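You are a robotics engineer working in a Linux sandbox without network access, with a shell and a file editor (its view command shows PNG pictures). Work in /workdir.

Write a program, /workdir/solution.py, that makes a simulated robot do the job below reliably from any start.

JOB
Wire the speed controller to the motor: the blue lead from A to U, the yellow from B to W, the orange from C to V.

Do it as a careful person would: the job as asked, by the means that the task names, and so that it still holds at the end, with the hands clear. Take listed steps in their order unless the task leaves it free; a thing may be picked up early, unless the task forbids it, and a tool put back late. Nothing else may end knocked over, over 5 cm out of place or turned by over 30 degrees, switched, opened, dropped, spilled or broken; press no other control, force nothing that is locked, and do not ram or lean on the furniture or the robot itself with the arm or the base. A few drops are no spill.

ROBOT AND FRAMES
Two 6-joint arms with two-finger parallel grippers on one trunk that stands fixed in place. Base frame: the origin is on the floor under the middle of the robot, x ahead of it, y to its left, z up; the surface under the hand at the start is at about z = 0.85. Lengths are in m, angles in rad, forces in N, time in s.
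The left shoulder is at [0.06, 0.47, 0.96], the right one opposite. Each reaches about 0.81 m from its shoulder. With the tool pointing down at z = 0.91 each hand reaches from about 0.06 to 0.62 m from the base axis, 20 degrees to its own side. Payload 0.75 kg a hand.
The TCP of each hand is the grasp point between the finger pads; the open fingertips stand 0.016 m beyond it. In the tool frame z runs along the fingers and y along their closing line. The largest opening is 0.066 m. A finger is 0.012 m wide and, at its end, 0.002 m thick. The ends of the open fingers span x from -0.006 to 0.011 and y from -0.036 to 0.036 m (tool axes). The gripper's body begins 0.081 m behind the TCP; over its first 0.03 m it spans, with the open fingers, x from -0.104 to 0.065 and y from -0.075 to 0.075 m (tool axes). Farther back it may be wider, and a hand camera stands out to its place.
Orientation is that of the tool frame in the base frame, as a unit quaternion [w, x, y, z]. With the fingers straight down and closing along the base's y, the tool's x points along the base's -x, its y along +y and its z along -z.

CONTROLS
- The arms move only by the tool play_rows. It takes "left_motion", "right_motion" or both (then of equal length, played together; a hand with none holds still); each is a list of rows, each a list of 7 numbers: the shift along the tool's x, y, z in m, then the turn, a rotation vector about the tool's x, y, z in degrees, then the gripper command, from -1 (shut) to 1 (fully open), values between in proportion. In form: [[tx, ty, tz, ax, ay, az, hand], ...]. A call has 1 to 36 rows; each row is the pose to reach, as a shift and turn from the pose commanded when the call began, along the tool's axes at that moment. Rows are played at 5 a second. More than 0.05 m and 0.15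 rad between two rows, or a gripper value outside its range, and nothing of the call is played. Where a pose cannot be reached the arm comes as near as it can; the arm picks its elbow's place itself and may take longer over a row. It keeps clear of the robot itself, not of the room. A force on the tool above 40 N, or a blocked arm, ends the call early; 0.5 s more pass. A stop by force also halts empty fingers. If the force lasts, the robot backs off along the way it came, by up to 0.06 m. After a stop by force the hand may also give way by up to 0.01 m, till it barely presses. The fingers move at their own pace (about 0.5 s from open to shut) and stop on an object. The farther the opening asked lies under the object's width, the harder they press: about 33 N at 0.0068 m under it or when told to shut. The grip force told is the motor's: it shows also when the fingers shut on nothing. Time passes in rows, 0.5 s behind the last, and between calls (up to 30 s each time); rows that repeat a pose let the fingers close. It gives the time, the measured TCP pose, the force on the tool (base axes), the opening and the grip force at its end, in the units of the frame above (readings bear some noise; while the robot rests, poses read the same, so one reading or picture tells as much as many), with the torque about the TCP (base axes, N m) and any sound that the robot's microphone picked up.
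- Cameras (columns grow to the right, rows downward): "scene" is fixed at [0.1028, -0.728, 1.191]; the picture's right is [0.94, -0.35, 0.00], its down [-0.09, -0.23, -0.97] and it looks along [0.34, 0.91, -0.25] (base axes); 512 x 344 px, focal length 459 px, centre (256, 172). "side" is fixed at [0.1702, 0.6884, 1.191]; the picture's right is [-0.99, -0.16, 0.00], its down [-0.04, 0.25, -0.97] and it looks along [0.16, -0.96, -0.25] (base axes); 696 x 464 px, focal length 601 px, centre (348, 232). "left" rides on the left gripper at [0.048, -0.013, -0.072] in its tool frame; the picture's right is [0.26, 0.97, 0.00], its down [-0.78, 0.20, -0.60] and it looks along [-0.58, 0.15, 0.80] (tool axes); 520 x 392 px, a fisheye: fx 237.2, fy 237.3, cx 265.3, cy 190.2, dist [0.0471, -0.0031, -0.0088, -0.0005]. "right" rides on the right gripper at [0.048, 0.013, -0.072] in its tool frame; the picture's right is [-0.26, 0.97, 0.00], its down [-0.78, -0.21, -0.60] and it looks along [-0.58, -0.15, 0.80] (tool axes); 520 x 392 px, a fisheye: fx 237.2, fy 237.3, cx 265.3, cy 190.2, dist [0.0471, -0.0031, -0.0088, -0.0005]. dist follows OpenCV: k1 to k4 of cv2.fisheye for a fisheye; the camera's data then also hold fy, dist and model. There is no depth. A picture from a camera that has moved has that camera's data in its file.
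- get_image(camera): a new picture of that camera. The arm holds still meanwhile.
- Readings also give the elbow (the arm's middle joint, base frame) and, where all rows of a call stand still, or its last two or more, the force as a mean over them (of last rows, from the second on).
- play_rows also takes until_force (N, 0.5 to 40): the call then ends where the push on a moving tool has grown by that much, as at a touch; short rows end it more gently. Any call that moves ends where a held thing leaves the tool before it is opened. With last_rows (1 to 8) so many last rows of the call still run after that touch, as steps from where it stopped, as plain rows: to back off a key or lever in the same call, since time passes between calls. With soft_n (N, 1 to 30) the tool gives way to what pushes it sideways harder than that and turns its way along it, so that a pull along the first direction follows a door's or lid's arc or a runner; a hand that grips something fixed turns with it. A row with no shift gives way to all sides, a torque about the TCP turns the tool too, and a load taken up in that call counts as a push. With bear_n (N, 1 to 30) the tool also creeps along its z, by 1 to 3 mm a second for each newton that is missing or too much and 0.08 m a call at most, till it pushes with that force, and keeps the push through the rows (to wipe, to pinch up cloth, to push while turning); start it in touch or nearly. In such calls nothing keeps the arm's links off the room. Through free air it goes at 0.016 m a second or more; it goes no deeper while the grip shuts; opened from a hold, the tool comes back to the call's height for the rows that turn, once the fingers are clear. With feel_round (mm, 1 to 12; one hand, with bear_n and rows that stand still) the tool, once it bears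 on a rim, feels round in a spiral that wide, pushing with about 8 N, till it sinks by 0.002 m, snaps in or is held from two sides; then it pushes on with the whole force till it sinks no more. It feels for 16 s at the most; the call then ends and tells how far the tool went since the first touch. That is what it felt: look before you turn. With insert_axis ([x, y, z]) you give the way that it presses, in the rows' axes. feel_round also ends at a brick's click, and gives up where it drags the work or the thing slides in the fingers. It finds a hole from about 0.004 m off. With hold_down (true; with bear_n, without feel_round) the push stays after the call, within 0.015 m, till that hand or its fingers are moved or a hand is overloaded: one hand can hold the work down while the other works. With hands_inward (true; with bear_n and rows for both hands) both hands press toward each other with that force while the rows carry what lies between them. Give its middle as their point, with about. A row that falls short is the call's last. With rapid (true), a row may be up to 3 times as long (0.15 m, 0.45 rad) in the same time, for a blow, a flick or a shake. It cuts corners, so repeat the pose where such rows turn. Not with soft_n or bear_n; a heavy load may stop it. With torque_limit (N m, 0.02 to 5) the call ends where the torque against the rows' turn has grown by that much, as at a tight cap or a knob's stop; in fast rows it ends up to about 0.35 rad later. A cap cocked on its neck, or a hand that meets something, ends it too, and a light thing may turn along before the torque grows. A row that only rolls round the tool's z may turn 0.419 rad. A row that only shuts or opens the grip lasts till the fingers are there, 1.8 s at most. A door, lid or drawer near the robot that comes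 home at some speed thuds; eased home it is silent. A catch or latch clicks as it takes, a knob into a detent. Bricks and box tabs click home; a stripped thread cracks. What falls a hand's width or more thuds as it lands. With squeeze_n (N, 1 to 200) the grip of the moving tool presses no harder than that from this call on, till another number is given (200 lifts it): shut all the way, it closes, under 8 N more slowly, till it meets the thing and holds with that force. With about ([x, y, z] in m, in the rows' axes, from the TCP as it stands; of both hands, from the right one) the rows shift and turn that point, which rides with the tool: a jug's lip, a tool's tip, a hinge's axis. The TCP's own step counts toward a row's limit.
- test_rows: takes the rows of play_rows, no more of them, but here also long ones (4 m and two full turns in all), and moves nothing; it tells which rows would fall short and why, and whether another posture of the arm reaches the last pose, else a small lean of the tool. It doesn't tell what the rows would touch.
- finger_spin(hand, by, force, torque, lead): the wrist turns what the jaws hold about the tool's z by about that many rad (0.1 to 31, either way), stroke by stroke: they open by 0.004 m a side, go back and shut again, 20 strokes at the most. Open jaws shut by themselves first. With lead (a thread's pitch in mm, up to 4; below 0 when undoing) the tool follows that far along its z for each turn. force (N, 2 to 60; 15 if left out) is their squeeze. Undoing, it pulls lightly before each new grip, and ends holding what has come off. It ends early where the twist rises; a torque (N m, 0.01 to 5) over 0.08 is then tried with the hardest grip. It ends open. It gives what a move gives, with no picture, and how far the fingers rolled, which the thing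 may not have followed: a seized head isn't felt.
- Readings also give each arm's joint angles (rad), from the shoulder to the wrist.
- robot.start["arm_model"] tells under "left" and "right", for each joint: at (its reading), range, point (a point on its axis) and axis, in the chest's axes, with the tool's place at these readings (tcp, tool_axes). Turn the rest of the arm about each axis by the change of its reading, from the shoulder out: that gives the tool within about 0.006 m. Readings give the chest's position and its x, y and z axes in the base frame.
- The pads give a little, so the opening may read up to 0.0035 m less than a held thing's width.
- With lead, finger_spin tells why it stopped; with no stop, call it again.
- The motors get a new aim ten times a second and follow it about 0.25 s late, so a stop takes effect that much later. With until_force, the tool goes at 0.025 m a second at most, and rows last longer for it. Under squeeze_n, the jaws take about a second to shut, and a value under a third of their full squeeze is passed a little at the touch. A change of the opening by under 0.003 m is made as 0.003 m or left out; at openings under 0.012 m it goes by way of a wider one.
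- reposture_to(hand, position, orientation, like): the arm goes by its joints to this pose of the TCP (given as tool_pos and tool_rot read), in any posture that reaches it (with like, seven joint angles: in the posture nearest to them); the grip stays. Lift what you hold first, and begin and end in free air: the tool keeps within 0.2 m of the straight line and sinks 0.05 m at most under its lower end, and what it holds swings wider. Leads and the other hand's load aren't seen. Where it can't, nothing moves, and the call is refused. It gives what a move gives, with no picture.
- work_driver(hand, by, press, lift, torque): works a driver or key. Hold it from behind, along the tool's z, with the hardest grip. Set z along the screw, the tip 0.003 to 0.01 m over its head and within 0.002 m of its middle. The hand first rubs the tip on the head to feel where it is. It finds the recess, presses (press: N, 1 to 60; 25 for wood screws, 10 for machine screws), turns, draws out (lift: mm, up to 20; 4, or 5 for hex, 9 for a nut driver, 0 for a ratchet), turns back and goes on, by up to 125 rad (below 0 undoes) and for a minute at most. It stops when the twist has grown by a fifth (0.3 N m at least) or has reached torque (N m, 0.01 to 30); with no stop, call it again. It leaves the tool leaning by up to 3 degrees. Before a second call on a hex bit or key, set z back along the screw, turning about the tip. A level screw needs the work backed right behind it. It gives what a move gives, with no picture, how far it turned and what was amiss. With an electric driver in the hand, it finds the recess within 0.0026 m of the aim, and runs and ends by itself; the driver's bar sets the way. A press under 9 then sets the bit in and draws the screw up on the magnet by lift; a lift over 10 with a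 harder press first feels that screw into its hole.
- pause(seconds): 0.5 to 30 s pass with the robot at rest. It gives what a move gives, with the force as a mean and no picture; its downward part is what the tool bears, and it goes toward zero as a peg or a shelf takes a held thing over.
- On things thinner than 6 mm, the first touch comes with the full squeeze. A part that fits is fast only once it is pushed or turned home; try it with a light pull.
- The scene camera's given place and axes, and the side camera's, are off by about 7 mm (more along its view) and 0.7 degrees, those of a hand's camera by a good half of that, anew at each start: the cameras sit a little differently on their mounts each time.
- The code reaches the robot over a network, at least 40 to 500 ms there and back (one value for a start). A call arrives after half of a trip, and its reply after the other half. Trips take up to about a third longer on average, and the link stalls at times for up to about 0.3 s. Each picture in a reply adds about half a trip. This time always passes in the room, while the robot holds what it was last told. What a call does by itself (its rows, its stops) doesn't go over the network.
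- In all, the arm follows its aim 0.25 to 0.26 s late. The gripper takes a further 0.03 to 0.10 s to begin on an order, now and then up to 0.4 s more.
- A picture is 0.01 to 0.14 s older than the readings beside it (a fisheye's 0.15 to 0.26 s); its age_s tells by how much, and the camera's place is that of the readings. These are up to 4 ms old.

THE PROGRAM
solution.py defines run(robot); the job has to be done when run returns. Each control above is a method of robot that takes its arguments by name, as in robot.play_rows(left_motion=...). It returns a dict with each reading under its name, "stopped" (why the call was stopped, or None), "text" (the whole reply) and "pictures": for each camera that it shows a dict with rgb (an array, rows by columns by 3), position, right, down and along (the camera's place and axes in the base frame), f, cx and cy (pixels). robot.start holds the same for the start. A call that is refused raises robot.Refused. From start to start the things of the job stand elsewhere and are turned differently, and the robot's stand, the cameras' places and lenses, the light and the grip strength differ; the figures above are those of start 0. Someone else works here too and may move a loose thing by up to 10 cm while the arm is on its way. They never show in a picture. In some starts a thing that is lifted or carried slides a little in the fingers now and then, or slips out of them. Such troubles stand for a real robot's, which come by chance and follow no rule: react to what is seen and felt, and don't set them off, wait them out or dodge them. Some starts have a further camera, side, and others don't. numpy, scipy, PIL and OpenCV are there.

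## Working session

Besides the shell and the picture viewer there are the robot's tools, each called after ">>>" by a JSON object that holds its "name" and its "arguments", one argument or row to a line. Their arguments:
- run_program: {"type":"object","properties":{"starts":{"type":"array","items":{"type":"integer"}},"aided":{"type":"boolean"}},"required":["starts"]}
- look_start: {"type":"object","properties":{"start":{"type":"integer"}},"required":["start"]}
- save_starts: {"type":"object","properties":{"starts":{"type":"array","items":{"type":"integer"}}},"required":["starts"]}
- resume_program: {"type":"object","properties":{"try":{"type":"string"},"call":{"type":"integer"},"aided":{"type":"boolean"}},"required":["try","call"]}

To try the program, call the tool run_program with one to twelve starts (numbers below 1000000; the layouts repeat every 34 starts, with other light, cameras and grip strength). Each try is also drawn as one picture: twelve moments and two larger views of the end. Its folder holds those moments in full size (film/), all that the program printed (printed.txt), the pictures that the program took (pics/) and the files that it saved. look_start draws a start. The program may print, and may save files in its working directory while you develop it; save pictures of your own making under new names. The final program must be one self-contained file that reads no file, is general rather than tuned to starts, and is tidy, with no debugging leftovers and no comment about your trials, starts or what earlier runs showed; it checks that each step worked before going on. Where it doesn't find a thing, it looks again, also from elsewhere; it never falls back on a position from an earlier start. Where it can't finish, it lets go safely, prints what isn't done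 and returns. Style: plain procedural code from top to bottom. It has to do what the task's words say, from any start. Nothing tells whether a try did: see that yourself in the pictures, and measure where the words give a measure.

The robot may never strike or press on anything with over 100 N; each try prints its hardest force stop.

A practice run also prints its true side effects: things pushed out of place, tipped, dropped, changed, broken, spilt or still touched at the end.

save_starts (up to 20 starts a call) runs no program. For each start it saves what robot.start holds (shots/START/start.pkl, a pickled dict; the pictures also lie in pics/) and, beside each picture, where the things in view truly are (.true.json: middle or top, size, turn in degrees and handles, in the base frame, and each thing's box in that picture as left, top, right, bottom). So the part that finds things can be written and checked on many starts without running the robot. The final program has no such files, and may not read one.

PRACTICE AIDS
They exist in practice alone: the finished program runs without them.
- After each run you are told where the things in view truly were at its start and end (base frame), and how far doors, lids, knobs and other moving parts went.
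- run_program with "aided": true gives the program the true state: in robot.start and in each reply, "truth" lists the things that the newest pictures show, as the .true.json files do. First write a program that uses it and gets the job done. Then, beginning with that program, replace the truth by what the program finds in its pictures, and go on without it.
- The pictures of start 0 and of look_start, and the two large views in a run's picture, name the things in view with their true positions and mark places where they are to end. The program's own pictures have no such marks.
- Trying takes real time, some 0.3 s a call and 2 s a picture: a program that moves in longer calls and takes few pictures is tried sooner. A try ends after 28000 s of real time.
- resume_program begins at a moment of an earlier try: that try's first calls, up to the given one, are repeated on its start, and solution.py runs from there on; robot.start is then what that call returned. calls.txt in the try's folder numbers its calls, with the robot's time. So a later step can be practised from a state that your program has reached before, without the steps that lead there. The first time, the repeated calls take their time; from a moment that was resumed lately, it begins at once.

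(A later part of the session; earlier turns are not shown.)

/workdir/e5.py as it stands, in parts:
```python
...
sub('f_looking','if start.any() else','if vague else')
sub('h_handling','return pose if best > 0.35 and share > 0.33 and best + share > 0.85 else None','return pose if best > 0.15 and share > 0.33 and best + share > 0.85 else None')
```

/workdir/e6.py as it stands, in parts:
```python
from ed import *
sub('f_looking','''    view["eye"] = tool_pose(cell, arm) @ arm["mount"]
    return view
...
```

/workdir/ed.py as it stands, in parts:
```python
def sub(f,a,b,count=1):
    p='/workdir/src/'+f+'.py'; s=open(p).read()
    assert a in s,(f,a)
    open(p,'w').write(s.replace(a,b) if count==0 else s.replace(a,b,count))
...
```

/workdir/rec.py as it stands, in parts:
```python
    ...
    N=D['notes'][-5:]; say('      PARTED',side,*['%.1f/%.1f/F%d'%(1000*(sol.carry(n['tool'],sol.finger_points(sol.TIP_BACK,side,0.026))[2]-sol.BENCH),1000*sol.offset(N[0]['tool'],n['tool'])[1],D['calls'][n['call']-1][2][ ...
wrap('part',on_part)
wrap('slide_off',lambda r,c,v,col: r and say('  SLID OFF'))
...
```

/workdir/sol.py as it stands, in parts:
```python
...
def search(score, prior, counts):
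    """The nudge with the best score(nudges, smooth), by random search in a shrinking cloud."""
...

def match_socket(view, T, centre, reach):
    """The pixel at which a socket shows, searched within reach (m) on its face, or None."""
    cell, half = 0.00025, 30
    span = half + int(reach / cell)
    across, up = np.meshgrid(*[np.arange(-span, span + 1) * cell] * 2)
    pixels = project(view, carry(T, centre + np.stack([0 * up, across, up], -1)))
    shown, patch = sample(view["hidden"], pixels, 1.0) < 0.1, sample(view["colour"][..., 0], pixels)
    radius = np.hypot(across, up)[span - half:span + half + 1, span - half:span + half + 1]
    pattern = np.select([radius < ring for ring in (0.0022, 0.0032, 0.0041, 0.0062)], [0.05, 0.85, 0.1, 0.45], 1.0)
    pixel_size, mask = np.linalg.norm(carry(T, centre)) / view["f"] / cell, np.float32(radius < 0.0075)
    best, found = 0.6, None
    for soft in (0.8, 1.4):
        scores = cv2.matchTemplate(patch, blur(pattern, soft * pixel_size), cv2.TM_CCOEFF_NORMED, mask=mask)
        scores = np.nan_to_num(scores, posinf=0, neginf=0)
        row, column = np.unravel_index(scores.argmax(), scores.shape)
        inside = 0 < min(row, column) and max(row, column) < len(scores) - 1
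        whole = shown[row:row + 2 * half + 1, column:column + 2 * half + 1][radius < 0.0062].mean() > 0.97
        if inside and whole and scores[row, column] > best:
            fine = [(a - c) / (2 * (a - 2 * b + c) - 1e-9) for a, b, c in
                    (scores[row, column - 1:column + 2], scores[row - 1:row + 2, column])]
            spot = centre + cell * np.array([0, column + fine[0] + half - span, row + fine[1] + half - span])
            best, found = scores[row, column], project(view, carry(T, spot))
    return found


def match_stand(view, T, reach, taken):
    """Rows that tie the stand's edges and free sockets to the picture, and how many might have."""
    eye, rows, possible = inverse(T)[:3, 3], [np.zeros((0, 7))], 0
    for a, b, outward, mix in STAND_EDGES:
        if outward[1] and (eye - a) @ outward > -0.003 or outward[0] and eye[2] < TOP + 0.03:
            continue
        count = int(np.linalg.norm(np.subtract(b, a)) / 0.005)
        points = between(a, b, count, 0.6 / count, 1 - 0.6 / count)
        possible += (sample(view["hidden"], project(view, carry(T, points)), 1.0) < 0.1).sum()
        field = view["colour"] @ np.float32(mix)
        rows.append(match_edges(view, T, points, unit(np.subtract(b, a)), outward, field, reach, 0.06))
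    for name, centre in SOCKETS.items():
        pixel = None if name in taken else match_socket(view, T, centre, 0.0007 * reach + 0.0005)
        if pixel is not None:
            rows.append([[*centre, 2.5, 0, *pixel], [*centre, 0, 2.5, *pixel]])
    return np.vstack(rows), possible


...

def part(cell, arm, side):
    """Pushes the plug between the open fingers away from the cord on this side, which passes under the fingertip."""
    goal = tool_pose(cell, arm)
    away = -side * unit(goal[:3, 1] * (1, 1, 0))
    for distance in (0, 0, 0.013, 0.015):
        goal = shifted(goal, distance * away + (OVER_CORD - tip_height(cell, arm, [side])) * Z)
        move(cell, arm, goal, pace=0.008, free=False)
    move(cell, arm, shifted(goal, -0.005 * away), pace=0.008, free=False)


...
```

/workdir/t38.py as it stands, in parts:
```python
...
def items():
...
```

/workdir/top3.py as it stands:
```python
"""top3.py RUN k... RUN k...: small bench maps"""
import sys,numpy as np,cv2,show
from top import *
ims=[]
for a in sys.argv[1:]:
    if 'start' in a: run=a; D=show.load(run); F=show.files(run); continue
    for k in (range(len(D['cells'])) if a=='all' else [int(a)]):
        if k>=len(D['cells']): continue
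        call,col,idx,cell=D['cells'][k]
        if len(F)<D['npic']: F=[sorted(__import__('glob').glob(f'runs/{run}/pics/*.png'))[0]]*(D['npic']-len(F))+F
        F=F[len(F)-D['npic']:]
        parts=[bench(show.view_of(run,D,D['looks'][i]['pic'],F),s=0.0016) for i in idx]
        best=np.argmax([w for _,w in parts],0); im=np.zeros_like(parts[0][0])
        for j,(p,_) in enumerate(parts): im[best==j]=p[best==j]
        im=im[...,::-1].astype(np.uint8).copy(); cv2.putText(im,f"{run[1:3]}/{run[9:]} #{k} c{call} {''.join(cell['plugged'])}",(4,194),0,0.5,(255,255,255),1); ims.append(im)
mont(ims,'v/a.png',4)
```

```bash
cd /workdir; cp -r src src_v14; python3 br.py 031; python3 top3.py 031_start365 all 031_start433 0 1 2 3 4 5 6 7 2>&1 | tail -3
```

```text
031_start365 r(-53,-25,19) >(-81,-132) {UNHOOKED [0, 349]} {contact [0, 153]} |p15 l(-57,-88,-33) >(-67,-8) |p23 r(-113,-168,-44) U ~-2 +2 |p35 l(-46,13,-6) A ~-2 +3 |p47 l(-68,145,19) >(-127,-1) |p55 l(-157,101,35) B ~-2 +1 |p68 r(-116,-22,-38) W ~-2 +1 |p81 orange (-88,68,8 38d) (-84,-127,6 -31d) EXTRA VIEWS 4 l(-88,68,38) C ~~~-2 +1 |p100 r(-89,-122,-54) V ~-2 +1 |p112 END 706s real 1038 cpu 75
031_start399 r(-58,-24,19) >(-84,-130) {UNHOOKED [0, 355]} {contact [1, 176]} |p16 l(-57,-89,-32) >(-64,-7) |p23 r(-112,-168,-44) U ~-2 +3 |p35 l(-46,10,-7) A ~-2 +1 |p47 l(-68,145,20) >(-124,1) |p54 l(-159,98,36) B ~-2 +1 |p66 r(-111,-20,-37) W ~-2 +2 |p80 orange (-87,68,7 35d) (-86,-126,6 -30d) EXTRA VIEWS 4 l(-87,68,35) C ~-2 +1 |p95 r(-92,-120,-55) V ~-2 +2 |p108 END 653s real 990 cpu 74
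031_start433 r(-57,-23,19) >(-82,-132) {UNHOOKED [0, 354]} {contact [0, 151]} |p16 l(-57,-88,-33) >(-66,-7) |p24 r(-113,-168,-44) U ~-2 +2 |p37 l(-47,12,-5) A ~-2 +1 |p50 l(-68,145,20) >(-128,-1) |p58 l(-157,100,35) B ~~~-2 +1 |p75 r(-118,-22,-42) W ~~-2 +1 |p91 orange (-92,64,5 37d) (-85,-127,6 -32d) EXTRA VIEWS 6 l(-92,64,37) C ~-2 +2 |p108 r(-90,-122,-56) V ~-2 +1 |p120 END 712s real 1062 cpu 90
031_start467 r(-58,-24,20) >(-81,-132) {UNHOOKED [0, 409]} {contact [0, 183]} |p15 l(-57,-88,-33) >(-64,-7) |p22 r(-113,-168,-44) U ~+2 +0 |p33 l(-48,9,-6) A ~-2 +1 |p46 l(-68,145,19) >(-127,-1) |p54 l(-157,100,36) B ~-2 +2 |p67 r(-114,-23,-39) W ~-2 +2 |p80 orange (-87,67,7 37d) (-80,-126,5 -26d) EXTRA VIEWS 6 l(-87,67,37) C ~-2 +1 |p97 r(-88,-120,-54) V ~-2 +2 |p110 END 646s real 972 cpu 91
```

View /workdir/v/a.png

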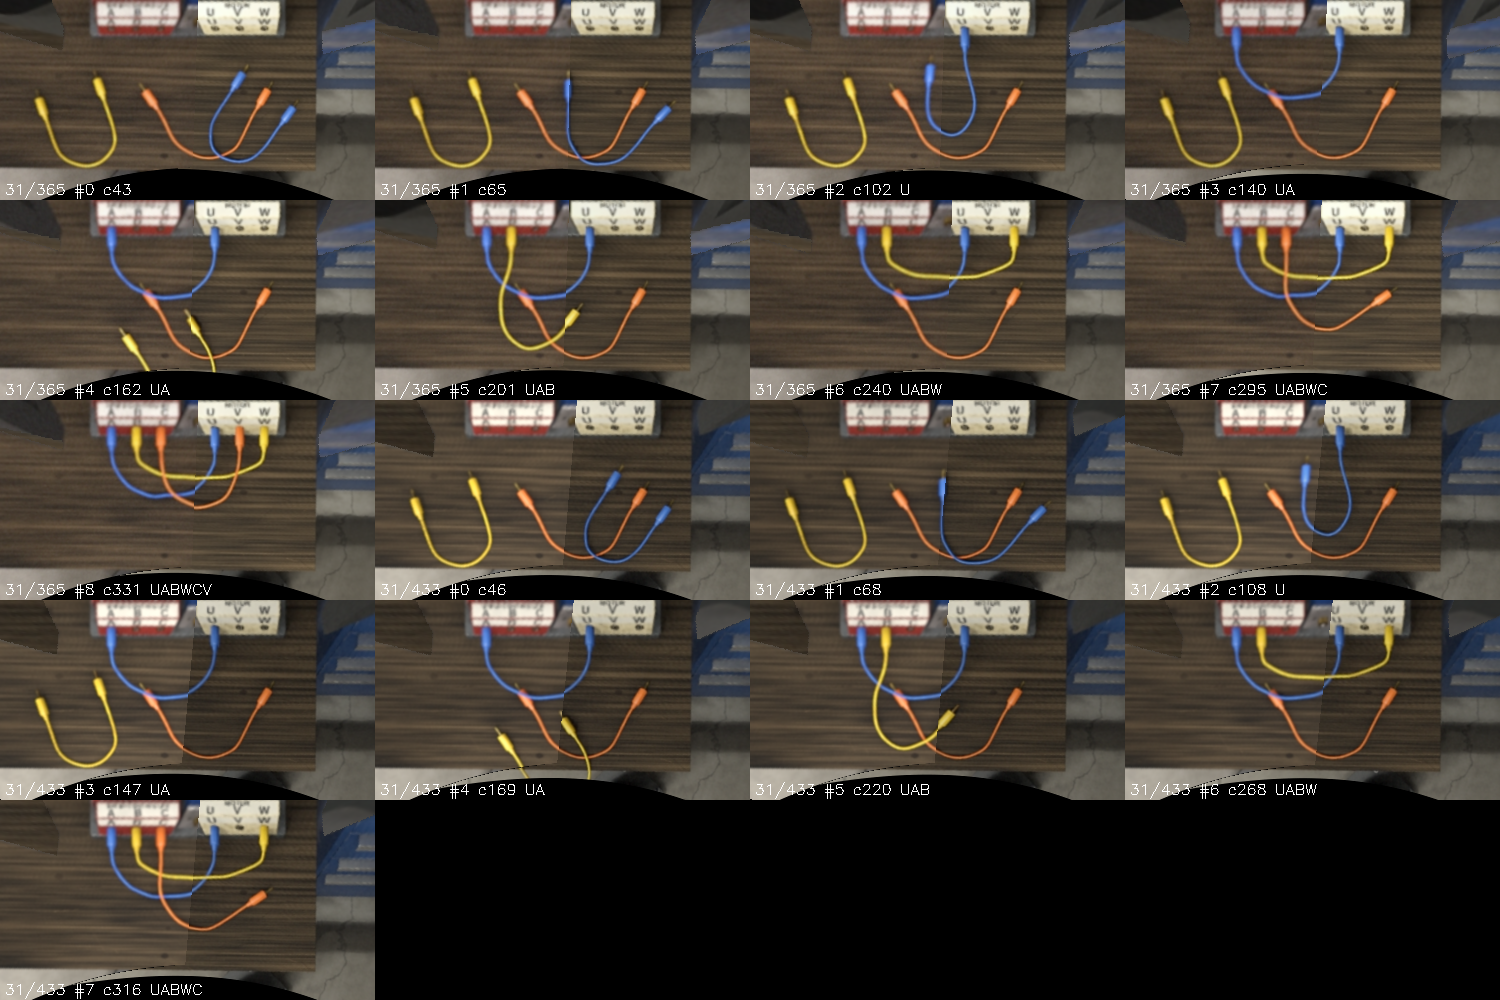

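```bash
cd /workdir && cat > tidy.py <<'EOF'
import ast,sys,re,collections
src=open('sol.py').read(); T=ast.parse(src)
loads=collections.Counter(n.id for n in ast.walk(T) if isinstance(n,ast.Name) and isinstance(n.ctx,ast.Load))
top=[]
for n in T.body:
    if isinstance(n,ast.FunctionDef): top.append(n.name)
    elif isinstance(n,ast.Assign): top+=[m.id for t in n.targets for m in ast.walk(t) if isinstance(m,ast.Name)]
    elif isinstance(n,(ast.Import,ast.ImportFrom)): top+=[a.asname or a.name for a in n.names]
print('unused top',[t for t in top if not loads[t]],'dupes',[t for t,c in collections.Counter(top).items() if c>1])
import builtins
for f in T.body:
    if isinstance(f,ast.FunctionDef):
        L={n.id for n in ast.walk(f) if isinstance(n,ast.Name) and isinstance(n.ctx,ast.Load)}
        S={n.id for n in ast.walk(f) if isinstance(n,ast.Name) and isinstance(n.ctx,ast.Store)}|{a.arg for n in ast.walk(f) if isinstance(n,ast.arguments) for a in n.args+([n.vararg] if n.vararg else [])}|{n.name for n in ast.walk(f) if isinstance(n,ast.FunctionDef) and n is not f}
        if S-L-{'_'}: print('unused local',f.name,S-L-{'_'})
        if L-S-set(top)-set(dir(builtins)): print('undefined',f.name,L-S-set(top)-set(dir(builtins)))
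        if S&set(top): print('shadows',f.name,S&set(top))
keys=collections.Counter(re.findall(r'"([a-z_ ]+)"',src)); print('once',[k for k,c in keys.items() if c==1])
print('long',[i+1 for i,l in enumerate(src.split('\n')) if len(l)>120 or l!=l.rstrip()],'lines',src.count('\n'),'triple blank','\n\n\n\n' in src)
print([l for l in src.split('\n') if re.search(r'print\(|open\(|truth|trial|start \d|layout|debug',l)])
EOF
python3 tidy.py
```

```text
unused top ['run'] dupes []
shadows hand_mask {'part'}
undefined move {'free', 'pace'}
shadows search_stand {'part'}
shadows plan_insertion {'part'}
unused local refind_plug {'smooth'}
once ['down', 'along', 'position', 'dist', 'fy', 'rgb', '_tool_rot', 'arm_model', 'chest position', 'chest axes', 'tcp', 'tool_axes', 'point', 'axis', '_joint angles', '_force', '_ft_torque', '_motion', 'out of reach', 'text']
long [] lines 1592 triple blank False
['    trials = frames(np.insert(np.stack(grid, -1).reshape(-1, 3), [2, 2, 2], 0, 1)) @ frame(BODY / 2 * X)', '        poses = frame((*(MAP_CORNER + MAP_CELL * peak), BENCH + RADIUS)) @ trials', '    """A copy of the cell whose filter can be changed on trial."""', '        print("The test stand can\'t be found.")', '    print("Not done: " + ", ".join(missing) if missing else "All three leads are plugged in.")']
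```

```bash
cd /workdir && cat > /tmp/e.py <<'EOF'
from ed import *
sub('h_handling','def part(cell','def push_clear(cell')
sub('h_handling','        part(cell, arm, side)','        push_clear(cell, arm, side)')
sub('d_plugs','trials = frames','placings = frames')
sub('d_plugs','@ trials','@ placings')
sub('f_looking','whose filter can be changed on trial','whose filter can be changed without harm')
import re
p='/workdir/src/c_stand.py'; s=open(p).read(); a=s.index('def match_socket'); b=s.index('def match_stand')
open(p,'w').write(s[:a]+re.sub(r'\bcell\b','step',s[a:b])+s[b:])
EOF
PYTHONPATH=. python3 /tmp/e.py && python3 build.py && sed -i "s/wrap('part',/wrap('push_clear',/" rec.py && python3 tidy.py && cp sol.py solution.py && python3 - <<'EOF'
import random
random.seed(11)
L=list(range(34)); random.shuffle(L)
S=[l+34*random.randrange(300,29000) for l in L]
print(S[:12],[s%34 for s in S[:12]]); print(S[12:23],[s%34 for s in S[12:23]]); print(S[23:],[s%34 for s in S[23:]])
EOF
```

```text
unused top ['run'] dupes []
undefined move {'pace', 'free'}
unused local refind_plug {'smooth'}
once ['down', 'along', 'position', 'dist', 'fy', 'rgb', '_tool_rot', 'arm_model', 'chest position', 'chest axes', 'tcp', 'tool_axes', 'point', 'axis', '_joint angles', '_force', '_ft_torque', '_motion', 'out of reach', 'text']
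long [] lines 1592 triple blank False
['        print("The test stand can\'t be found.")', '    print("Not done: " + ", ".join(missing) if missing else "All three leads are plugged in.")']
[936823, 598855, 80569, 76535, 49936, 222119, 279740, 678239, 43722, 877115, 527068, 373704] [21, 13, 23, 1, 24, 31, 22, 7, 32, 17, 0, 10]
[501001, 668588, 948744, 227802, 588544, 270513, 723568, 337895, 567010, 15319, 748258] [11, 12, 8, 2, 4, 9, 14, 3, 26, 19, 20]
[104871, 519720, 739729, 320081, 463392, 624360, 946315, 102900, 798795, 293177, 361482] [15, 30, 25, 5, 6, 18, 27, 16, 33, 29, 28]
```

>>> {"name": "run_program", "arguments": {
  "starts": [936823,598855,80569,76535,49936,222119,279740,678239,43722,877115,527068,373704]
}}

```text
start 936823: the program ran to its end; ended at 567 s after 318 calls; force stops 0; side effects: none; picture: runs/032_start936823/film.png
truly, at the start (base frame, m): yellow lead middle [0.302, 0.182, 0.853]; yellow plug middle [0.383, 0.226, 0.856], turned -93.0 degrees; yellow plug middle [0.378, 0.13, 0.856], turned -93.0 degrees; orange lead middle [0.313, -0.054, 0.853]; orange plug middle [0.386, 0.002, 0.856], turned -84.0 degrees; orange plug middle [0.395, -0.094, 0.856], turned -84.0 degrees; blue lead middle [0.237, -0.175, 0.852]; blue plug middle [0.318, -0.13, 0.856], turned -92.0 degrees; blue plug middle [0.314, -0.226, 0.856], turned -92.0 degrees; motor test stand middle [0.488, -0.008, 0.883], turned -91.0 degrees; receiver switch middle [0.563, -0.096, 0.873], slid to 0.0 (shut 0.0, open 0.01); servo test board middle [0.595, -0.14, 0.872], turned -84.0 degrees; servo arm middle [0.627, -0.182, 0.899], turned to -0.0 degrees (shut -50.0, open 50.0)
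truly, at the end (base frame, m): yellow lead middle [0.394, -0.023, 0.877]; yellow plug middle [0.448, 0.078, 0.882], turned -90.0 degrees; yellow plug middle [0.444, -0.129, 0.882], turned -92.0 degrees; orange lead middle [0.371, -0.023, 0.875]; orange plug middle [0.447, 0.043, 0.882], turned -91.0 degrees; orange plug middle [0.443, -0.093, 0.882], turned -91.0 degrees; blue lead middle [0.381, 0.03, 0.87]; blue plug middle [0.449, 0.114, 0.882], turned -91.0 degrees; blue plug middle [0.445, -0.057, 0.882], turned -92.0 degrees; spares tray middle [0.59, 0.365, 0.857], turned -87.0 degrees; new battery lead middle [0.598, 0.382, 0.854]; new battery plug middle [0.626, 0.398, 0.856], turned -90.0 degrees; servo arm middle [0.627, -0.182, 0.899], turned to -0.0 degrees (shut -50.0, open 50.0); new charge port middle [0.637, 0.337, 0.86], turned -87.0 degrees; receiver switch middle [0.563, -0.096, 0.873], slid to 0.0 (shut 0.0, open 0.01); servo test board middle [0.595, -0.14, 0.872], turned -84.0 degrees
truly, parts that move: receiver switch slides from 0 (shut) to 10 (open) mm: 0 at the start, 0 to 0 on the way, 0 at the end; servo arm turns from -50 (shut) to 50 (open) degrees: -0 at the start, -0 to -0 on the way, -0 at the end; tester button slides from 0 (shut) to 3 (open) mm: -0 at the start, -0 to -0 on the way, -0 at the end
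All three leads are plugged in.

start 598855: the program ran to its end; ended at 598 s after 319 calls; force stops 0; side effects: none; picture: runs/032_start598855/film.png
truly, at the start (base frame, m): yellow lead middle [0.271, 0.183, 0.853]; yellow plug middle [0.361, 0.203, 0.856], turned -109.0 degrees; yellow plug middle [0.329, 0.113, 0.856], turned -109.0 degrees; orange lead middle [0.25, 0.027, 0.853]; orange plug middle [0.342, 0.035, 0.856], turned -117.0 degrees; orange plug middle [0.299, -0.051, 0.856], turned -117.0 degrees; blue lead middle [0.233, -0.185, 0.853]; blue plug middle [0.3, -0.121, 0.856], turned -78.0 degrees; blue plug middle [0.32, -0.215, 0.856], turned -78.0 degrees; motor test stand middle [0.431, -0.003, 0.883], turned -90.0 degrees; receiver switch middle [0.513, -0.096, 0.873], slid to 0.0 (shut 0.0, open 0.01); servo arm middle [0.577, -0.182, 0.899], turned to -0.0 degrees (shut -50.0, open 50.0); servo test board middle [0.545, -0.14, 0.872], turned -84.0 degrees; cover screw middle [0.499, 0.338, 0.854], turned 3.0 degrees; tester button middle [0.667, -0.037, 0.89], slid to -0.0 (shut 0.0, open 0.003); spares tray middle [0.54, 0.365, 0.857], turned -87.0 degrees
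truly, at the end (base frame, m): yellow lead middle [0.337, -0.02, 0.877]; yellow plug middle [0.389, 0.083, 0.882], turned -89.0 degrees; yellow plug middle [0.389, -0.125, 0.882], turned -91.0 degrees; orange lead middle [0.315, -0.02, 0.876]; orange plug middle [0.39, 0.047, 0.882], turned -91.0 degrees; orange plug middle [0.389, -0.089, 0.882], turned -90.0 degrees; blue lead middle [0.324, 0.032, 0.869]; blue plug middle [0.39, 0.119, 0.882], turned -90.0 degrees; blue plug middle [0.389, -0.053, 0.882], turned -91.0 degrees; spares tray middle [0.54, 0.365, 0.857], turned -87.0 degrees; new battery plug middle [0.576, 0.398, 0.856], turned -90.0 degrees; new charge port middle [0.587, 0.337, 0.86], turned -87.0 degrees; servo arm middle [0.577, -0.182, 0.899], turned to -0.0 degrees (shut -50.0, open 50.0); servo test board middle [0.545, -0.14, 0.872], turned -84.0 degrees; receiver switch middle [0.513, -0.096, 0.873], slid to 0.0 (shut 0.0, open 0.01); motor test stand middle [0.431, -0.003, 0.883], turned -90.0 degrees
truly, parts that move: receiver switch slides from 0 (shut) to 10 (open) mm: 0 at the start, 0 to 0 on the way, 0 at the end; servo arm turns from -50 (shut) to 50 (open) degrees: -0 at the start, -0 to -0 on the way, -0 at the end; tester button slides from 0 (shut) to 3 (open) mm: -0 at the start, -0 to -0 on the way, -0 at the end
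All three leads are plugged in.

start 80569: the program ran to its end; ended at 669 s after 347 calls; force stops 0; side effects: none; picture: runs/032_start80569/film.png
truly, at the start (base frame, m): yellow lead middle [0.287, 0.192, 0.853]; yellow plug middle [0.375, 0.221, 0.856], turned -104.0 degrees; yellow plug middle [0.352, 0.127, 0.856], turned -104.0 degrees; orange lead middle [0.252, 0.057, 0.853]; orange plug middle [0.344, 0.058, 0.856], turned -121.0 degrees; orange plug middle [0.294, -0.024, 0.856], turned -121.0 degrees; blue lead middle [0.192, -0.154, 0.852]; blue plug middle [0.251, -0.084, 0.856], turned -71.0 degrees; blue plug middle [0.282, -0.174, 0.856], turned -71.0 degrees; motor test stand middle [0.437, 0.035, 0.883], turned -90.0 degrees; receiver switch middle [0.513, -0.046, 0.873], slid to 0.0 (shut 0.0, open 0.01); servo test board middle [0.545, -0.09, 0.872], turned -84.0 degrees; servo arm middle [0.577, -0.132, 0.899], turned to -0.0 degrees (shut -50.0, open 50.0); cover screw middle [0.488, 0.387, 0.854], turned 3.0 degrees; cover screw middle [0.499, 0.388, 0.854], turned 3.0 degrees; spares tray middle [0.54, 0.415, 0.857], turned -87.0 degrees
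truly, at the end (base frame, m): yellow lead middle [0.343, 0.017, 0.876]; yellow plug middle [0.395, 0.121, 0.882], turned -89.0 degrees; yellow plug middle [0.395, -0.087, 0.882], turned -91.0 degrees; orange lead middle [0.321, 0.017, 0.875]; orange plug middle [0.395, 0.085, 0.882], turned -90.0 degrees; orange plug middle [0.395, -0.051, 0.882], turned -90.0 degrees; blue lead middle [0.33, 0.07, 0.87]; blue plug middle [0.395, 0.157, 0.882], turned -90.0 degrees; blue plug middle [0.395, -0.015, 0.882], turned -90.0 degrees; cover screw middle [0.488, 0.387, 0.854], turned 3.0 degrees; cover screw middle [0.499, 0.388, 0.854], turned 3.0 degrees; spares tray middle [0.54, 0.415, 0.857], turned -87.0 degrees; new battery lead middle [0.548, 0.432, 0.854]; new charge port middle [0.587, 0.387, 0.86], turned -87.0 degrees; new board plug middle [0.579, 0.421, 0.855], turned -90.0 degrees; motor test stand middle [0.437, 0.035, 0.883], turned -90.0 degrees
truly, parts that move: receiver switch slides from 0 (shut) to 10 (open) mm: 0 at the start, 0 to 0 on the way, 0 at the end; servo arm turns from -50 (shut) to 50 (open) degrees: -0 at the start, -0 to -0 on the way, -0 at the end; tester button slides from 0 (shut) to 3 (open) mm: -0 at the start, -0 to -0 on the way, -0 at the end
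All three leads are plugged in.

start 76535: the program ran to its end; ended at 633 s after 291 calls; force stops 0; side effects: none; picture: runs/032_start76535/film.png
truly, at the start (base frame, m): yellow lead middle [0.337, 0.292, 0.853]; yellow plug middle [0.429, 0.286, 0.856], turned -126.0 degrees; yellow plug middle [0.373, 0.208, 0.856], turned -126.0 degrees; orange lead middle [0.292, 0.067, 0.853]; orange plug middle [0.347, 0.142, 0.856], turned -68.0 degrees; orange plug middle [0.383, 0.053, 0.856], turned -68.0 degrees; blue lead middle [0.264, -0.071, 0.853]; blue plug middle [0.335, -0.012, 0.856], turned -82.0 degrees; blue plug middle [0.349, -0.107, 0.856], turned -82.0 degrees; motor test stand middle [0.487, 0.085, 0.883], turned -90.0 degrees; cover screw middle [0.549, 0.438, 0.854], turned 3.0 degrees; cover screw middle [0.561, 0.438, 0.854], turned 3.0 degrees; receiver switch middle [0.563, 0.004, 0.873], slid to 0.0 (shut 0.0, open 0.01); spares tray middle [0.59, 0.465, 0.857], turned -87.0 degrees; servo test board middle [0.595, -0.04, 0.872], turned -84.0 degrees; servo arm middle [0.627, -0.082, 0.899], turned to -0.0 degrees (shut -50.0, open 50.0)
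truly, at the end (base frame, m): yellow lead middle [0.393, 0.068, 0.876]; yellow plug middle [0.445, 0.171, 0.882], turned -89.0 degrees; yellow plug middle [0.446, -0.037, 0.882], turned -91.0 degrees; orange lead middle [0.371, 0.067, 0.875]; orange plug middle [0.445, 0.135, 0.882], turned -90.0 degrees; orange plug middle [0.445, -0.001, 0.882], turned -90.0 degrees; blue lead middle [0.38, 0.121, 0.869]; blue plug middle [0.445, 0.207, 0.882], turned -90.0 degrees; blue plug middle [0.446, 0.035, 0.882], turned -90.0 degrees; motor test stand middle [0.487, 0.085, 0.883], turned -90.0 degrees; spares tray middle [0.59, 0.465, 0.857], turned -87.0 degrees; new battery lead middle [0.598, 0.482, 0.854]; new charge port middle [0.637, 0.437, 0.86], turned -87.0 degrees; new battery plug middle [0.626, 0.498, 0.856], turned -90.0 degrees; servo arm middle [0.627, -0.082, 0.899], turned to -0.0 degrees (shut -50.0, open 50.0)
truly, parts that move: receiver switch slides from 0 (shut) to 10 (open) mm: 0 at the start, 0 to 0 on the way, 0 at the end; servo arm turns from -50 (shut) to 50 (open) degrees: -0 at the start, -0 to -0 on the way, -0 at the end; tester button slides from 0 (shut) to 3 (open) mm: -0 at the start, -0 to -0 on the way, -0 at the end
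All three leads are plugged in.

start 49936: the program ran to its end; ended at 622 s after 330 calls; force stops 0; side effects: none; picture: runs/032_start49936/film.png
truly, at the start (base frame, m): yellow lead middle [0.277, 0.263, 0.853]; yellow plug middle [0.368, 0.279, 0.856], turned -112.0 degrees; yellow plug middle [0.333, 0.19, 0.856], turned -112.0 degrees; orange lead middle [0.252, -0.01, 0.853]; orange plug middle [0.308, 0.063, 0.856], turned -69.0 degrees; orange plug middle [0.342, -0.027, 0.856], turned -69.0 degrees; blue lead middle [0.26, -0.146, 0.853]; blue plug middle [0.331, -0.087, 0.856], turned -81.0 degrees; blue plug middle [0.346, -0.182, 0.856], turned -81.0 degrees; motor test stand middle [0.43, 0.041, 0.883], turned -90.0 degrees; receiver switch middle [0.513, -0.046, 0.873], slid to 0.0 (shut 0.0, open 0.01); servo test board middle [0.545, -0.09, 0.872], turned -84.0 degrees; servo arm middle [0.577, -0.132, 0.899], turned to -0.0 degrees (shut -50.0, open 50.0); spares tray middle [0.54, 0.415, 0.857], turned -87.0 degrees; new charge port middle [0.587, 0.387, 0.86], turned -87.0 degrees; tester button middle [0.667, 0.013, 0.89], slid to -0.0 (shut 0.0, open 0.003)
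truly, at the end (base frame, m): yellow lead middle [0.336, 0.025, 0.877]; yellow plug middle [0.389, 0.127, 0.882], turned -90.0 degrees; yellow plug middle [0.387, -0.081, 0.882], turned -91.0 degrees; orange lead middle [0.313, 0.024, 0.876]; orange plug middle [0.388, 0.091, 0.882], turned -90.0 degrees; orange plug middle [0.387, -0.045, 0.882], turned -91.0 degrees; blue lead middle [0.323, 0.078, 0.87]; blue plug middle [0.389, 0.163, 0.882], turned -90.0 degrees; blue plug middle [0.388, -0.009, 0.882], turned -91.0 degrees; spares tray middle [0.54, 0.415, 0.857], turned -87.0 degrees; motor test stand middle [0.43, 0.041, 0.883], turned -90.0 degrees; new battery plug middle [0.576, 0.448, 0.856], turned -90.0 degrees; servo arm middle [0.577, -0.132, 0.899], turned to -0.0 degrees (shut -50.0, open 50.0); servo test board middle [0.545, -0.09, 0.872], turned -84.0 degrees; receiver switch middle [0.513, -0.046, 0.873], slid to 0.0 (shut 0.0, open 0.01); solder dispenser middle [0.703, 0.436, 0.858], turned 96.0 degrees
truly, parts that move: receiver switch slides from 0 (shut) to 10 (open) mm: 0 at the start, 0 to 0 on the way, 0 at the end; servo arm turns from -50 (shut) to 50 (open) degrees: -0 at the start, -0 to -0 on the way, -0 at the end; tester button slides from 0 (shut) to 3 (open) mm: -0 at the start, -0 to -0 on the way, -0 at the end
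All three leads are plugged in.

start 222119: the program ran to its end; ended at 776 s after 342 calls; force stops 0; side effects: none; picture: runs/032_start222119/film.png
truly, at the start (base frame, m): yellow lead middle [0.269, 0.172, 0.853]; yellow plug middle [0.332, 0.24, 0.856], turned -75.0 degrees; yellow plug middle [0.358, 0.147, 0.856], turned -75.0 degrees; orange lead middle [0.256, 0.014, 0.853]; orange plug middle [0.32, 0.08, 0.856], turned -75.0 degrees; orange plug middle [0.344, -0.013, 0.856], turned -75.0 degrees; blue lead middle [0.248, -0.12, 0.853]; blue plug middle [0.331, -0.081, 0.856], turned -96.0 degrees; blue plug middle [0.321, -0.177, 0.856], turned -96.0 degrees; motor test stand middle [0.437, 0.035, 0.883], turned -90.0 degrees; receiver switch middle [0.513, -0.046, 0.873], slid to 0.0 (shut 0.0, open 0.01); servo test board middle [0.545, -0.09, 0.872], turned -84.0 degrees; servo arm middle [0.577, -0.132, 0.899], turned to -0.0 degrees (shut -50.0, open 50.0); tester button middle [0.667, 0.013, 0.89], slid to -0.0 (shut 0.0, open 0.003)
truly, at the end (base frame, m): yellow lead middle [0.343, 0.017, 0.876]; yellow plug middle [0.395, 0.121, 0.882], turned -89.0 degrees; yellow plug middle [0.395, -0.087, 0.882], turned -91.0 degrees; orange lead middle [0.321, 0.017, 0.876]; orange plug middle [0.395, 0.085, 0.882], turned -90.0 degrees; orange plug middle [0.395, -0.051, 0.882], turned -90.0 degrees; blue lead middle [0.332, 0.073, 0.869]; blue plug middle [0.395, 0.157, 0.882], turned -90.0 degrees; blue plug middle [0.395, -0.015, 0.882], turned -90.0 degrees; spares tray middle [0.54, 0.415, 0.857], turned -87.0 degrees; new charge port middle [0.587, 0.387, 0.86], turned -87.0 degrees; motor test stand middle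 [0.437, 0.035, 0.883], turned -90.0 degrees; new battery plug middle [0.576, 0.448, 0.856], turned -90.0 degrees; servo arm middle [0.577, -0.132, 0.899], turned to -0.0 degrees (shut -50.0, open 50.0); servo test board middle [0.545, -0.09, 0.872], turned -84.0 degrees; receiver switch middle [0.513, -0.046, 0.873], slid to 0.0 (shut 0.0, open 0.01)
truly, parts that move: receiver switch slides from 0 (shut) to 10 (open) mm: 0 at the start, 0 to 0 on the way, 0 at the end; servo arm turns from -50 (shut) to 50 (open) degrees: -0 at the start, -0 to -0 on the way, -0 at the end; tester button slides from 0 (shut) to 3 (open) mm: -0 at the start, -0 to -0 on the way, -0 at the end
All three leads are plugged in.

start 279740: the program ran to its end; ended at 644 s after 346 calls; force stops 0; side effects: none; picture: runs/032_start279740/film.png
truly, at the start (base frame, m): yellow lead middle [0.233, 0.089, 0.854]; yellow plug middle [0.312, 0.135, 0.856], turned -90.0 degrees; yellow plug middle [0.313, 0.043, 0.856], turned -91.0 degrees; orange lead middle [0.26, 0.116, 0.853]; orange plug middle [0.335, 0.17, 0.856], turned -85.0 degrees; orange plug middle [0.343, 0.074, 0.856], turned -86.0 degrees; blue lead middle [0.243, -0.106, 0.853]; blue plug middle [0.32, -0.055, 0.856], turned -88.0 degrees; blue plug middle [0.324, -0.151, 0.856], turned -88.0 degrees; motor test stand middle [0.438, 0.074, 0.883], turned -89.0 degrees; cover screw middle [0.488, 0.387, 0.854], turned 3.0 degrees; receiver switch middle [0.513, -0.046, 0.873], slid to 0.0 (shut 0.0, open 0.01); spares tray middle [0.54, 0.415, 0.857], turned -87.0 degrees; new battery lead middle [0.548, 0.432, 0.854]; new charge port middle [0.587, 0.387, 0.86], turned -87.0 degrees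; servo test board middle [0.545, -0.09, 0.872], turned -84.0 degrees
truly, at the end (base frame, m): yellow lead middle [0.343, 0.054, 0.878]; yellow plug middle [0.393, 0.159, 0.882], turned -88.0 degrees; yellow plug middle [0.399, -0.049, 0.882], turned -89.0 degrees; orange lead middle [0.322, 0.054, 0.88]; orange plug middle [0.395, 0.123, 0.882], turned -88.0 degrees; orange plug middle [0.398, -0.013, 0.882], turned -89.0 degrees; blue lead middle [0.332, 0.105, 0.87]; blue plug middle [0.393, 0.195, 0.882], turned -88.0 degrees; blue plug middle [0.397, 0.023, 0.882], turned -89.0 degrees; spares tray middle [0.54, 0.415, 0.857], turned -87.0 degrees; motor test stand middle [0.438, 0.074, 0.883], turned -88.0 degrees; new charge port middle [0.587, 0.387, 0.86], turned -87.0 degrees; servo arm middle [0.577, -0.132, 0.899], turned to -0.0 degrees (shut -50.0, open 50.0); servo test board middle [0.545, -0.09, 0.872], turned -84.0 degrees; receiver switch middle [0.513, -0.046, 0.873], slid to 0.0 (shut 0.0, open 0.01); solder dispenser middle [0.703, 0.436, 0.858], turned 96.0 degrees
truly, parts that move: receiver switch slides from 0 (shut) to 10 (open) mm: 0 at the start, 0 to 0 on the way, 0 at the end; servo arm turns from -50 (shut) to 50 (open) degrees: -0 at the start, -0 to -0 on the way, -0 at the end; tester button slides from 0 (shut) to 3 (open) mm: -0 at the start, -0 to -0 on the way, -0 at the end
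All three leads are plugged in.

start 678239: the program ran to its end; ended at 536 s after 301 calls; force stops 0; side effects: none; picture: runs/032_start678239/film.png
truly, at the start (base frame, m): yellow lead middle [0.254, 0.234, 0.853]; yellow plug middle [0.346, 0.226, 0.856], turned -127.0 degrees; yellow plug middle [0.289, 0.149, 0.856], turned -127.0 degrees; orange lead middle [0.241, 0.013, 0.853]; orange plug middle [0.319, 0.061, 0.856], turned -90.0 degrees; orange plug middle [0.319, -0.035, 0.856], turned -90.0 degrees; blue lead middle [0.266, -0.116, 0.853]; blue plug middle [0.347, -0.071, 0.856], turned -92.0 degrees; blue plug middle [0.343, -0.167, 0.856], turned -92.0 degrees; motor test stand middle [0.437, 0.035, 0.883], turned -90.0 degrees; receiver switch middle [0.513, -0.046, 0.873], slid to 0.0 (shut 0.0, open 0.01); spares tray middle [0.54, 0.415, 0.857], turned -87.0 degrees; servo test board middle [0.545, -0.09, 0.872], turned -84.0 degrees; new charge port middle [0.587, 0.387, 0.86], turned -87.0 degrees; servo arm middle [0.577, -0.132, 0.899], turned to -0.0 degrees (shut -50.0, open 50.0); new battery plug middle [0.576, 0.448, 0.856], turned -90.0 degrees
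truly, at the end (base frame, m): yellow lead middle [0.343, 0.017, 0.876]; yellow plug middle [0.395, 0.121, 0.882], turned -89.0 degrees; yellow plug middle [0.396, -0.087, 0.882], turned -91.0 degrees; orange lead middle [0.321, 0.017, 0.875]; orange plug middle [0.396, 0.085, 0.882], turned -90.0 degrees; orange plug middle [0.396, -0.051, 0.882], turned -90.0 degrees; blue lead middle [0.33, 0.071, 0.871]; blue plug middle [0.395, 0.157, 0.882], turned -90.0 degrees; blue plug middle [0.396, -0.015, 0.882], turned -90.0 degrees; spares tray middle [0.54, 0.415, 0.857], turned -87.0 degrees; new charge port middle [0.587, 0.387, 0.86], turned -87.0 degrees; new battery plug middle [0.576, 0.448, 0.856], turned -90.0 degrees; motor test stand middle [0.437, 0.035, 0.883], turned -90.0 degrees; servo arm middle [0.577, -0.132, 0.899], turned to -0.0 degrees (shut -50.0, open 50.0); servo test board middle [0.545, -0.09, 0.872], turned -84.0 degrees; receiver switch middle [0.513, -0.046, 0.873], slid to 0.0 (shut 0.0, open 0.01)
truly, parts that move: receiver switch slides from 0 (shut) to 10 (open) mm: 0 at the start, 0 to 0 on the way, 0 at the end; servo arm turns from -50 (shut) to 50 (open) degrees: -0 at the start, -0 to -0 on the way, -0 at the end; tester button slides from 0 (shut) to 3 (open) mm: -0 at the start, -0 to -0 on the way, -0 at the end
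All three leads are plugged in.

start 43722: the program ran to its end; ended at 720 s after 354 calls; force stops 0; side effects: none; picture: runs/032_start43722/film.png
truly, at the start (base frame, m): yellow lead middle [0.292, 0.238, 0.853]; yellow plug middle [0.374, 0.281, 0.856], turned -94.0 degrees; yellow plug middle [0.368, 0.185, 0.856], turned -94.0 degrees; orange lead middle [0.329, 0.055, 0.853]; orange plug middle [0.409, 0.1, 0.856], turned -92.0 degrees; orange plug middle [0.405, 0.004, 0.856], turned -92.0 degrees; blue lead middle [0.291, -0.103, 0.853]; blue plug middle [0.378, -0.072, 0.856], turned -102.0 degrees; blue plug middle [0.358, -0.166, 0.856], turned -102.0 degrees; motor test stand middle [0.487, 0.035, 0.883], turned -90.0 degrees; receiver switch middle [0.563, -0.046, 0.873], slid to 0.0 (shut 0.0, open 0.01); servo test board middle [0.595, -0.09, 0.872], turned -84.0 degrees; servo arm middle [0.627, -0.132, 0.899], turned to -0.0 degrees (shut -50.0, open 50.0)
truly, at the end (base frame, m): yellow lead middle [0.392, 0.017, 0.876]; yellow plug middle [0.444, 0.121, 0.882], turned -89.0 degrees; yellow plug middle [0.445, -0.087, 0.882], turned -91.0 degrees; orange lead middle [0.371, 0.017, 0.876]; orange plug middle [0.445, 0.085, 0.882], turned -90.0 degrees; orange plug middle [0.445, -0.051, 0.882], turned -90.0 degrees; blue lead middle [0.381, 0.07, 0.868]; blue plug middle [0.444, 0.157, 0.882], turned -90.0 degrees; blue plug middle [0.445, -0.015, 0.882], turned -90.0 degrees; spares tray middle [0.59, 0.415, 0.857], turned -87.0 degrees; new battery lead middle [0.598, 0.432, 0.854]; motor test stand middle [0.487, 0.035, 0.883], turned -90.0 degrees; new charge port middle [0.637, 0.387, 0.86], turned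 -87.0 degrees; new battery plug middle [0.626, 0.448, 0.856], turned -90.0 degrees; servo arm middle [0.627, -0.132, 0.899], turned to -0.0 degrees (shut -50.0, open 50.0); servo test board middle [0.595, -0.09, 0.872], turned -84.0 degrees
truly, parts that move: receiver switch slides from 0 (shut) to 10 (open) mm: 0 at the start, 0 to 0 on the way, 0 at the end; servo arm turns from -50 (shut) to 50 (open) degrees: -0 at the start, -0 to -0 on the way, -0 at the end; tester button slides from 0 (shut) to 3 (open) mm: -0 at the start, -0 to -0 on the way, -0 at the end
All three leads are plugged in.

start 877115: the program ran to its end; ended at 607 s after 335 calls; force stops 0; side effects: none; picture: runs/032_start877115/film.png
truly, at the start (base frame, m): yellow lead middle [0.319, 0.14, 0.853]; yellow plug middle [0.4, 0.184, 0.856], turned -93.0 degrees; yellow plug middle [0.395, 0.088, 0.856], turned -93.0 degrees; orange lead middle [0.288, 0.02, 0.853]; orange plug middle [0.376, 0.048, 0.856], turned -104.0 degrees; orange plug middle [0.352, -0.045, 0.856], turned -104.0 degrees; blue lead middle [0.293, -0.168, 0.853]; blue plug middle [0.379, -0.135, 0.856], turned -100.0 degrees; blue plug middle [0.362, -0.229, 0.856], turned -100.0 degrees; motor test stand middle [0.486, -0.02, 0.883], turned -88.0 degrees; receiver switch middle [0.563, -0.096, 0.873], slid to 0.0 (shut 0.0, open 0.01); servo test board middle [0.595, -0.14, 0.872], turned -84.0 degrees; servo arm middle [0.627, -0.182, 0.899], turned to -0.0 degrees (shut -50.0, open 50.0)
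truly, at the end (base frame, m): yellow lead middle [0.392, -0.041, 0.876]; yellow plug middle [0.44, 0.064, 0.882], turned -87.0 degrees; yellow plug middle [0.448, -0.143, 0.882], turned -88.0 degrees; orange lead middle [0.37, -0.043, 0.876]; orange plug middle [0.442, 0.028, 0.882], turned -88.0 degrees; orange plug middle [0.447, -0.108, 0.882], turned -88.0 degrees; blue lead middle [0.377, 0.009, 0.869]; blue plug middle [0.438, 0.1, 0.882], turned -88.0 degrees; blue plug middle [0.446, -0.072, 0.882], turned -88.0 degrees; spares tray middle [0.59, 0.365, 0.857], turned -87.0 degrees; new battery lead middle [0.598, 0.382, 0.854]; new board plug middle [0.629, 0.371, 0.855], turned -90.0 degrees; servo arm middle [0.627, -0.182, 0.899], turned to -0.0 degrees (shut -50.0, open 50.0); new battery plug middle [0.626, 0.398, 0.856], turned -90.0 degrees; new charge port middle [0.637, 0.337, 0.86], turned -87.0 degrees; receiver switch middle [0.563, -0.096, 0.873], slid to 0.0 (shut 0.0, open 0.01)
truly, parts that move: receiver switch slides from 0 (shut) to 10 (open) mm: 0 at the start, 0 to 0 on the way, 0 at the end; servo arm turns from -50 (shut) to 50 (open) degrees: -0 at the start, -0 to -0 on the way, -0 at the end; tester button slides from 0 (shut) to 3 (open) mm: -0 at the start, -0 to -0 on the way, -0 at the end
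All three leads are plugged in.

start 527068: the program ran to its end; ended at 550 s after 294 calls; force stops 0; side effects: none; picture: runs/032_start527068/film.png
truly, at the start (base frame, m): yellow lead middle [0.298, 0.137, 0.853]; yellow plug middle [0.385, 0.169, 0.856], turned -101.0 degrees; yellow plug middle [0.366, 0.075, 0.856], turned -101.0 degrees; orange lead middle [0.288, -0.045, 0.853]; orange plug middle [0.366, 0.003, 0.856], turned -90.0 degrees; orange plug middle [0.366, -0.093, 0.856], turned -90.0 degrees; blue lead middle [0.289, -0.179, 0.853]; blue plug middle [0.367, -0.13, 0.856], turned -89.0 degrees; blue plug middle [0.369, -0.226, 0.856], turned -89.0 degrees; motor test stand middle [0.487, -0.015, 0.883], turned -90.0 degrees; receiver switch middle [0.563, -0.096, 0.873], slid to 0.0 (shut 0.0, open 0.01); servo test board middle [0.595, -0.14, 0.872], turned -84.0 degrees; servo arm middle [0.627, -0.182, 0.899], turned to -0.0 degrees (shut -50.0, open 50.0)
truly, at the end (base frame, m): yellow lead middle [0.393, -0.032, 0.877]; yellow plug middle [0.445, 0.071, 0.882], turned -89.0 degrees; yellow plug middle [0.445, -0.137, 0.882], turned -91.0 degrees; orange lead middle [0.371, -0.033, 0.876]; orange plug middle [0.445, 0.035, 0.882], turned -90.0 degrees; orange plug middle [0.444, -0.101, 0.882], turned -90.0 degrees; blue lead middle [0.379, 0.021, 0.871]; blue plug middle [0.445, 0.107, 0.882], turned -90.0 degrees; blue plug middle [0.445, -0.065, 0.882], turned -90.0 degrees; spares tray middle [0.59, 0.365, 0.857], turned -87.0 degrees; new battery lead middle [0.598, 0.382, 0.854]; new battery plug middle [0.626, 0.398, 0.856], turned -90.0 degrees; new charge port middle [0.637, 0.337, 0.86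], turned -87.0 degrees; servo arm middle [0.627, -0.182, 0.899], turned to -0.0 degrees (shut -50.0, open 50.0); receiver switch middle [0.563, -0.096, 0.873], slid to 0.0 (shut 0.0, open 0.01); servo test board middle [0.595, -0.14, 0.872], turned -84.0 degrees
truly, parts that move: receiver switch slides from 0 (shut) to 10 (open) mm: 0 at the start, 0 to 0 on the way, 0 at the end; servo arm turns from -50 (shut) to 50 (open) degrees: -0 at the start, -0 to -0 on the way, -0 at the end; tester button slides from 0 (shut) to 3 (open) mm: -0 at the start, -0 to -0 on the way, -0 at the end
All three leads are plugged in.

start 373704: the program ran to its end; ended at 604 s after 326 calls; force stops 0; side effects: none; picture: runs/032_start373704/film.png
truly, at the start (base frame, m): yellow lead middle [0.265, 0.193, 0.853]; yellow plug middle [0.355, 0.211, 0.856], turned -110.0 degrees; yellow plug middle [0.322, 0.121, 0.856], turned -110.0 degrees; orange lead middle [0.262, 0.0, 0.853]; orange plug middle [0.32, 0.071, 0.856], turned -71.0 degrees; orange plug middle [0.352, -0.02, 0.856], turned -71.0 degrees; blue lead middle [0.268, -0.177, 0.853]; blue plug middle [0.351, -0.137, 0.856], turned -96.0 degrees; blue plug middle [0.341, -0.233, 0.856], turned -96.0 degrees; motor test stand middle [0.437, -0.015, 0.883], turned -90.0 degrees; receiver switch middle [0.513, -0.096, 0.873], slid to 0.0 (shut 0.0, open 0.01); servo arm middle [0.577, -0.182, 0.899], turned to -0.0 degrees (shut -50.0, open 50.0); servo test board middle [0.545, -0.14, 0.872], turned -84.0 degrees; cover screw middle [0.499, 0.338, 0.854], turned 3.0 degrees; tester button middle [0.667, -0.037, 0.89], slid to -0.0 (shut 0.0, open 0.003); spares tray middle [0.54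, 0.365, 0.857], turned -87.0 degrees
truly, at the end (base frame, m): yellow lead middle [0.343, -0.032, 0.876]; yellow plug middle [0.395, 0.071, 0.882], turned -89.0 degrees; yellow plug middle [0.394, -0.137, 0.882], turned -91.0 degrees; orange lead middle [0.321, -0.033, 0.875]; orange plug middle [0.395, 0.035, 0.882], turned -90.0 degrees; orange plug middle [0.395, -0.101, 0.882], turned -90.0 degrees; blue lead middle [0.331, 0.021, 0.869]; blue plug middle [0.395, 0.107, 0.882], turned -90.0 degrees; blue plug middle [0.395, -0.065, 0.882], turned -90.0 degrees; spares tray middle [0.54, 0.365, 0.857], turned -87.0 degrees; servo arm middle [0.577, -0.182, 0.899], turned to -0.0 degrees (shut -50.0, open 50.0); servo test board middle [0.545, -0.14, 0.872], turned -84.0 degrees; receiver switch middle [0.513, -0.096, 0.873], slid to 0.0 (shut 0.0, open 0.01); motor test stand middle [0.437, -0.015, 0.883], turned -90.0 degrees; amber screwdriver middle [0.607, 0.551, 0.863], turned -172.0 degrees
truly, parts that move: receiver switch slides from 0 (shut) to 10 (open) mm: 0 at the start, 0 to 0 on the way, 0 at the end; servo arm turns from -50 (shut) to 50 (open) degrees: -0 at the start, -0 to -0 on the way, -0 at the end; tester button slides from 0 (shut) to 3 (open) mm: -0 at the start, -0 to -0 on the way, -0 at the end
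All three leads are plugged in.
```

```bash
cd /workdir && ls runs/032_start936823 runs/032_start936823/film; grep -il "left the tool\|stopped\|thud" runs/032_*/calls.txt runs/032_*/printed.txt; head -3 runs/032_start936823/calls.txt; python3 -c "
from PIL import Image; print(Image.open('runs/032_start936823/film.png').size)"
```

```text
runs/032_start936823:
calls.txt
film
film.png
pics
printed.txt
solution.py

runs/032_start936823/film:
00_0s.png
01_24s.png
02_47s.png
03_81s.png
04_105s.png
05_134s.png
06_175s.png
07_225s.png
08_281s.png
09_387s.png
10_479s.png
11_567s.png
1 2.1 s reposture_to
2 3.7 s play_rows
3 3.7 s get_image
(1280, 1000)
```

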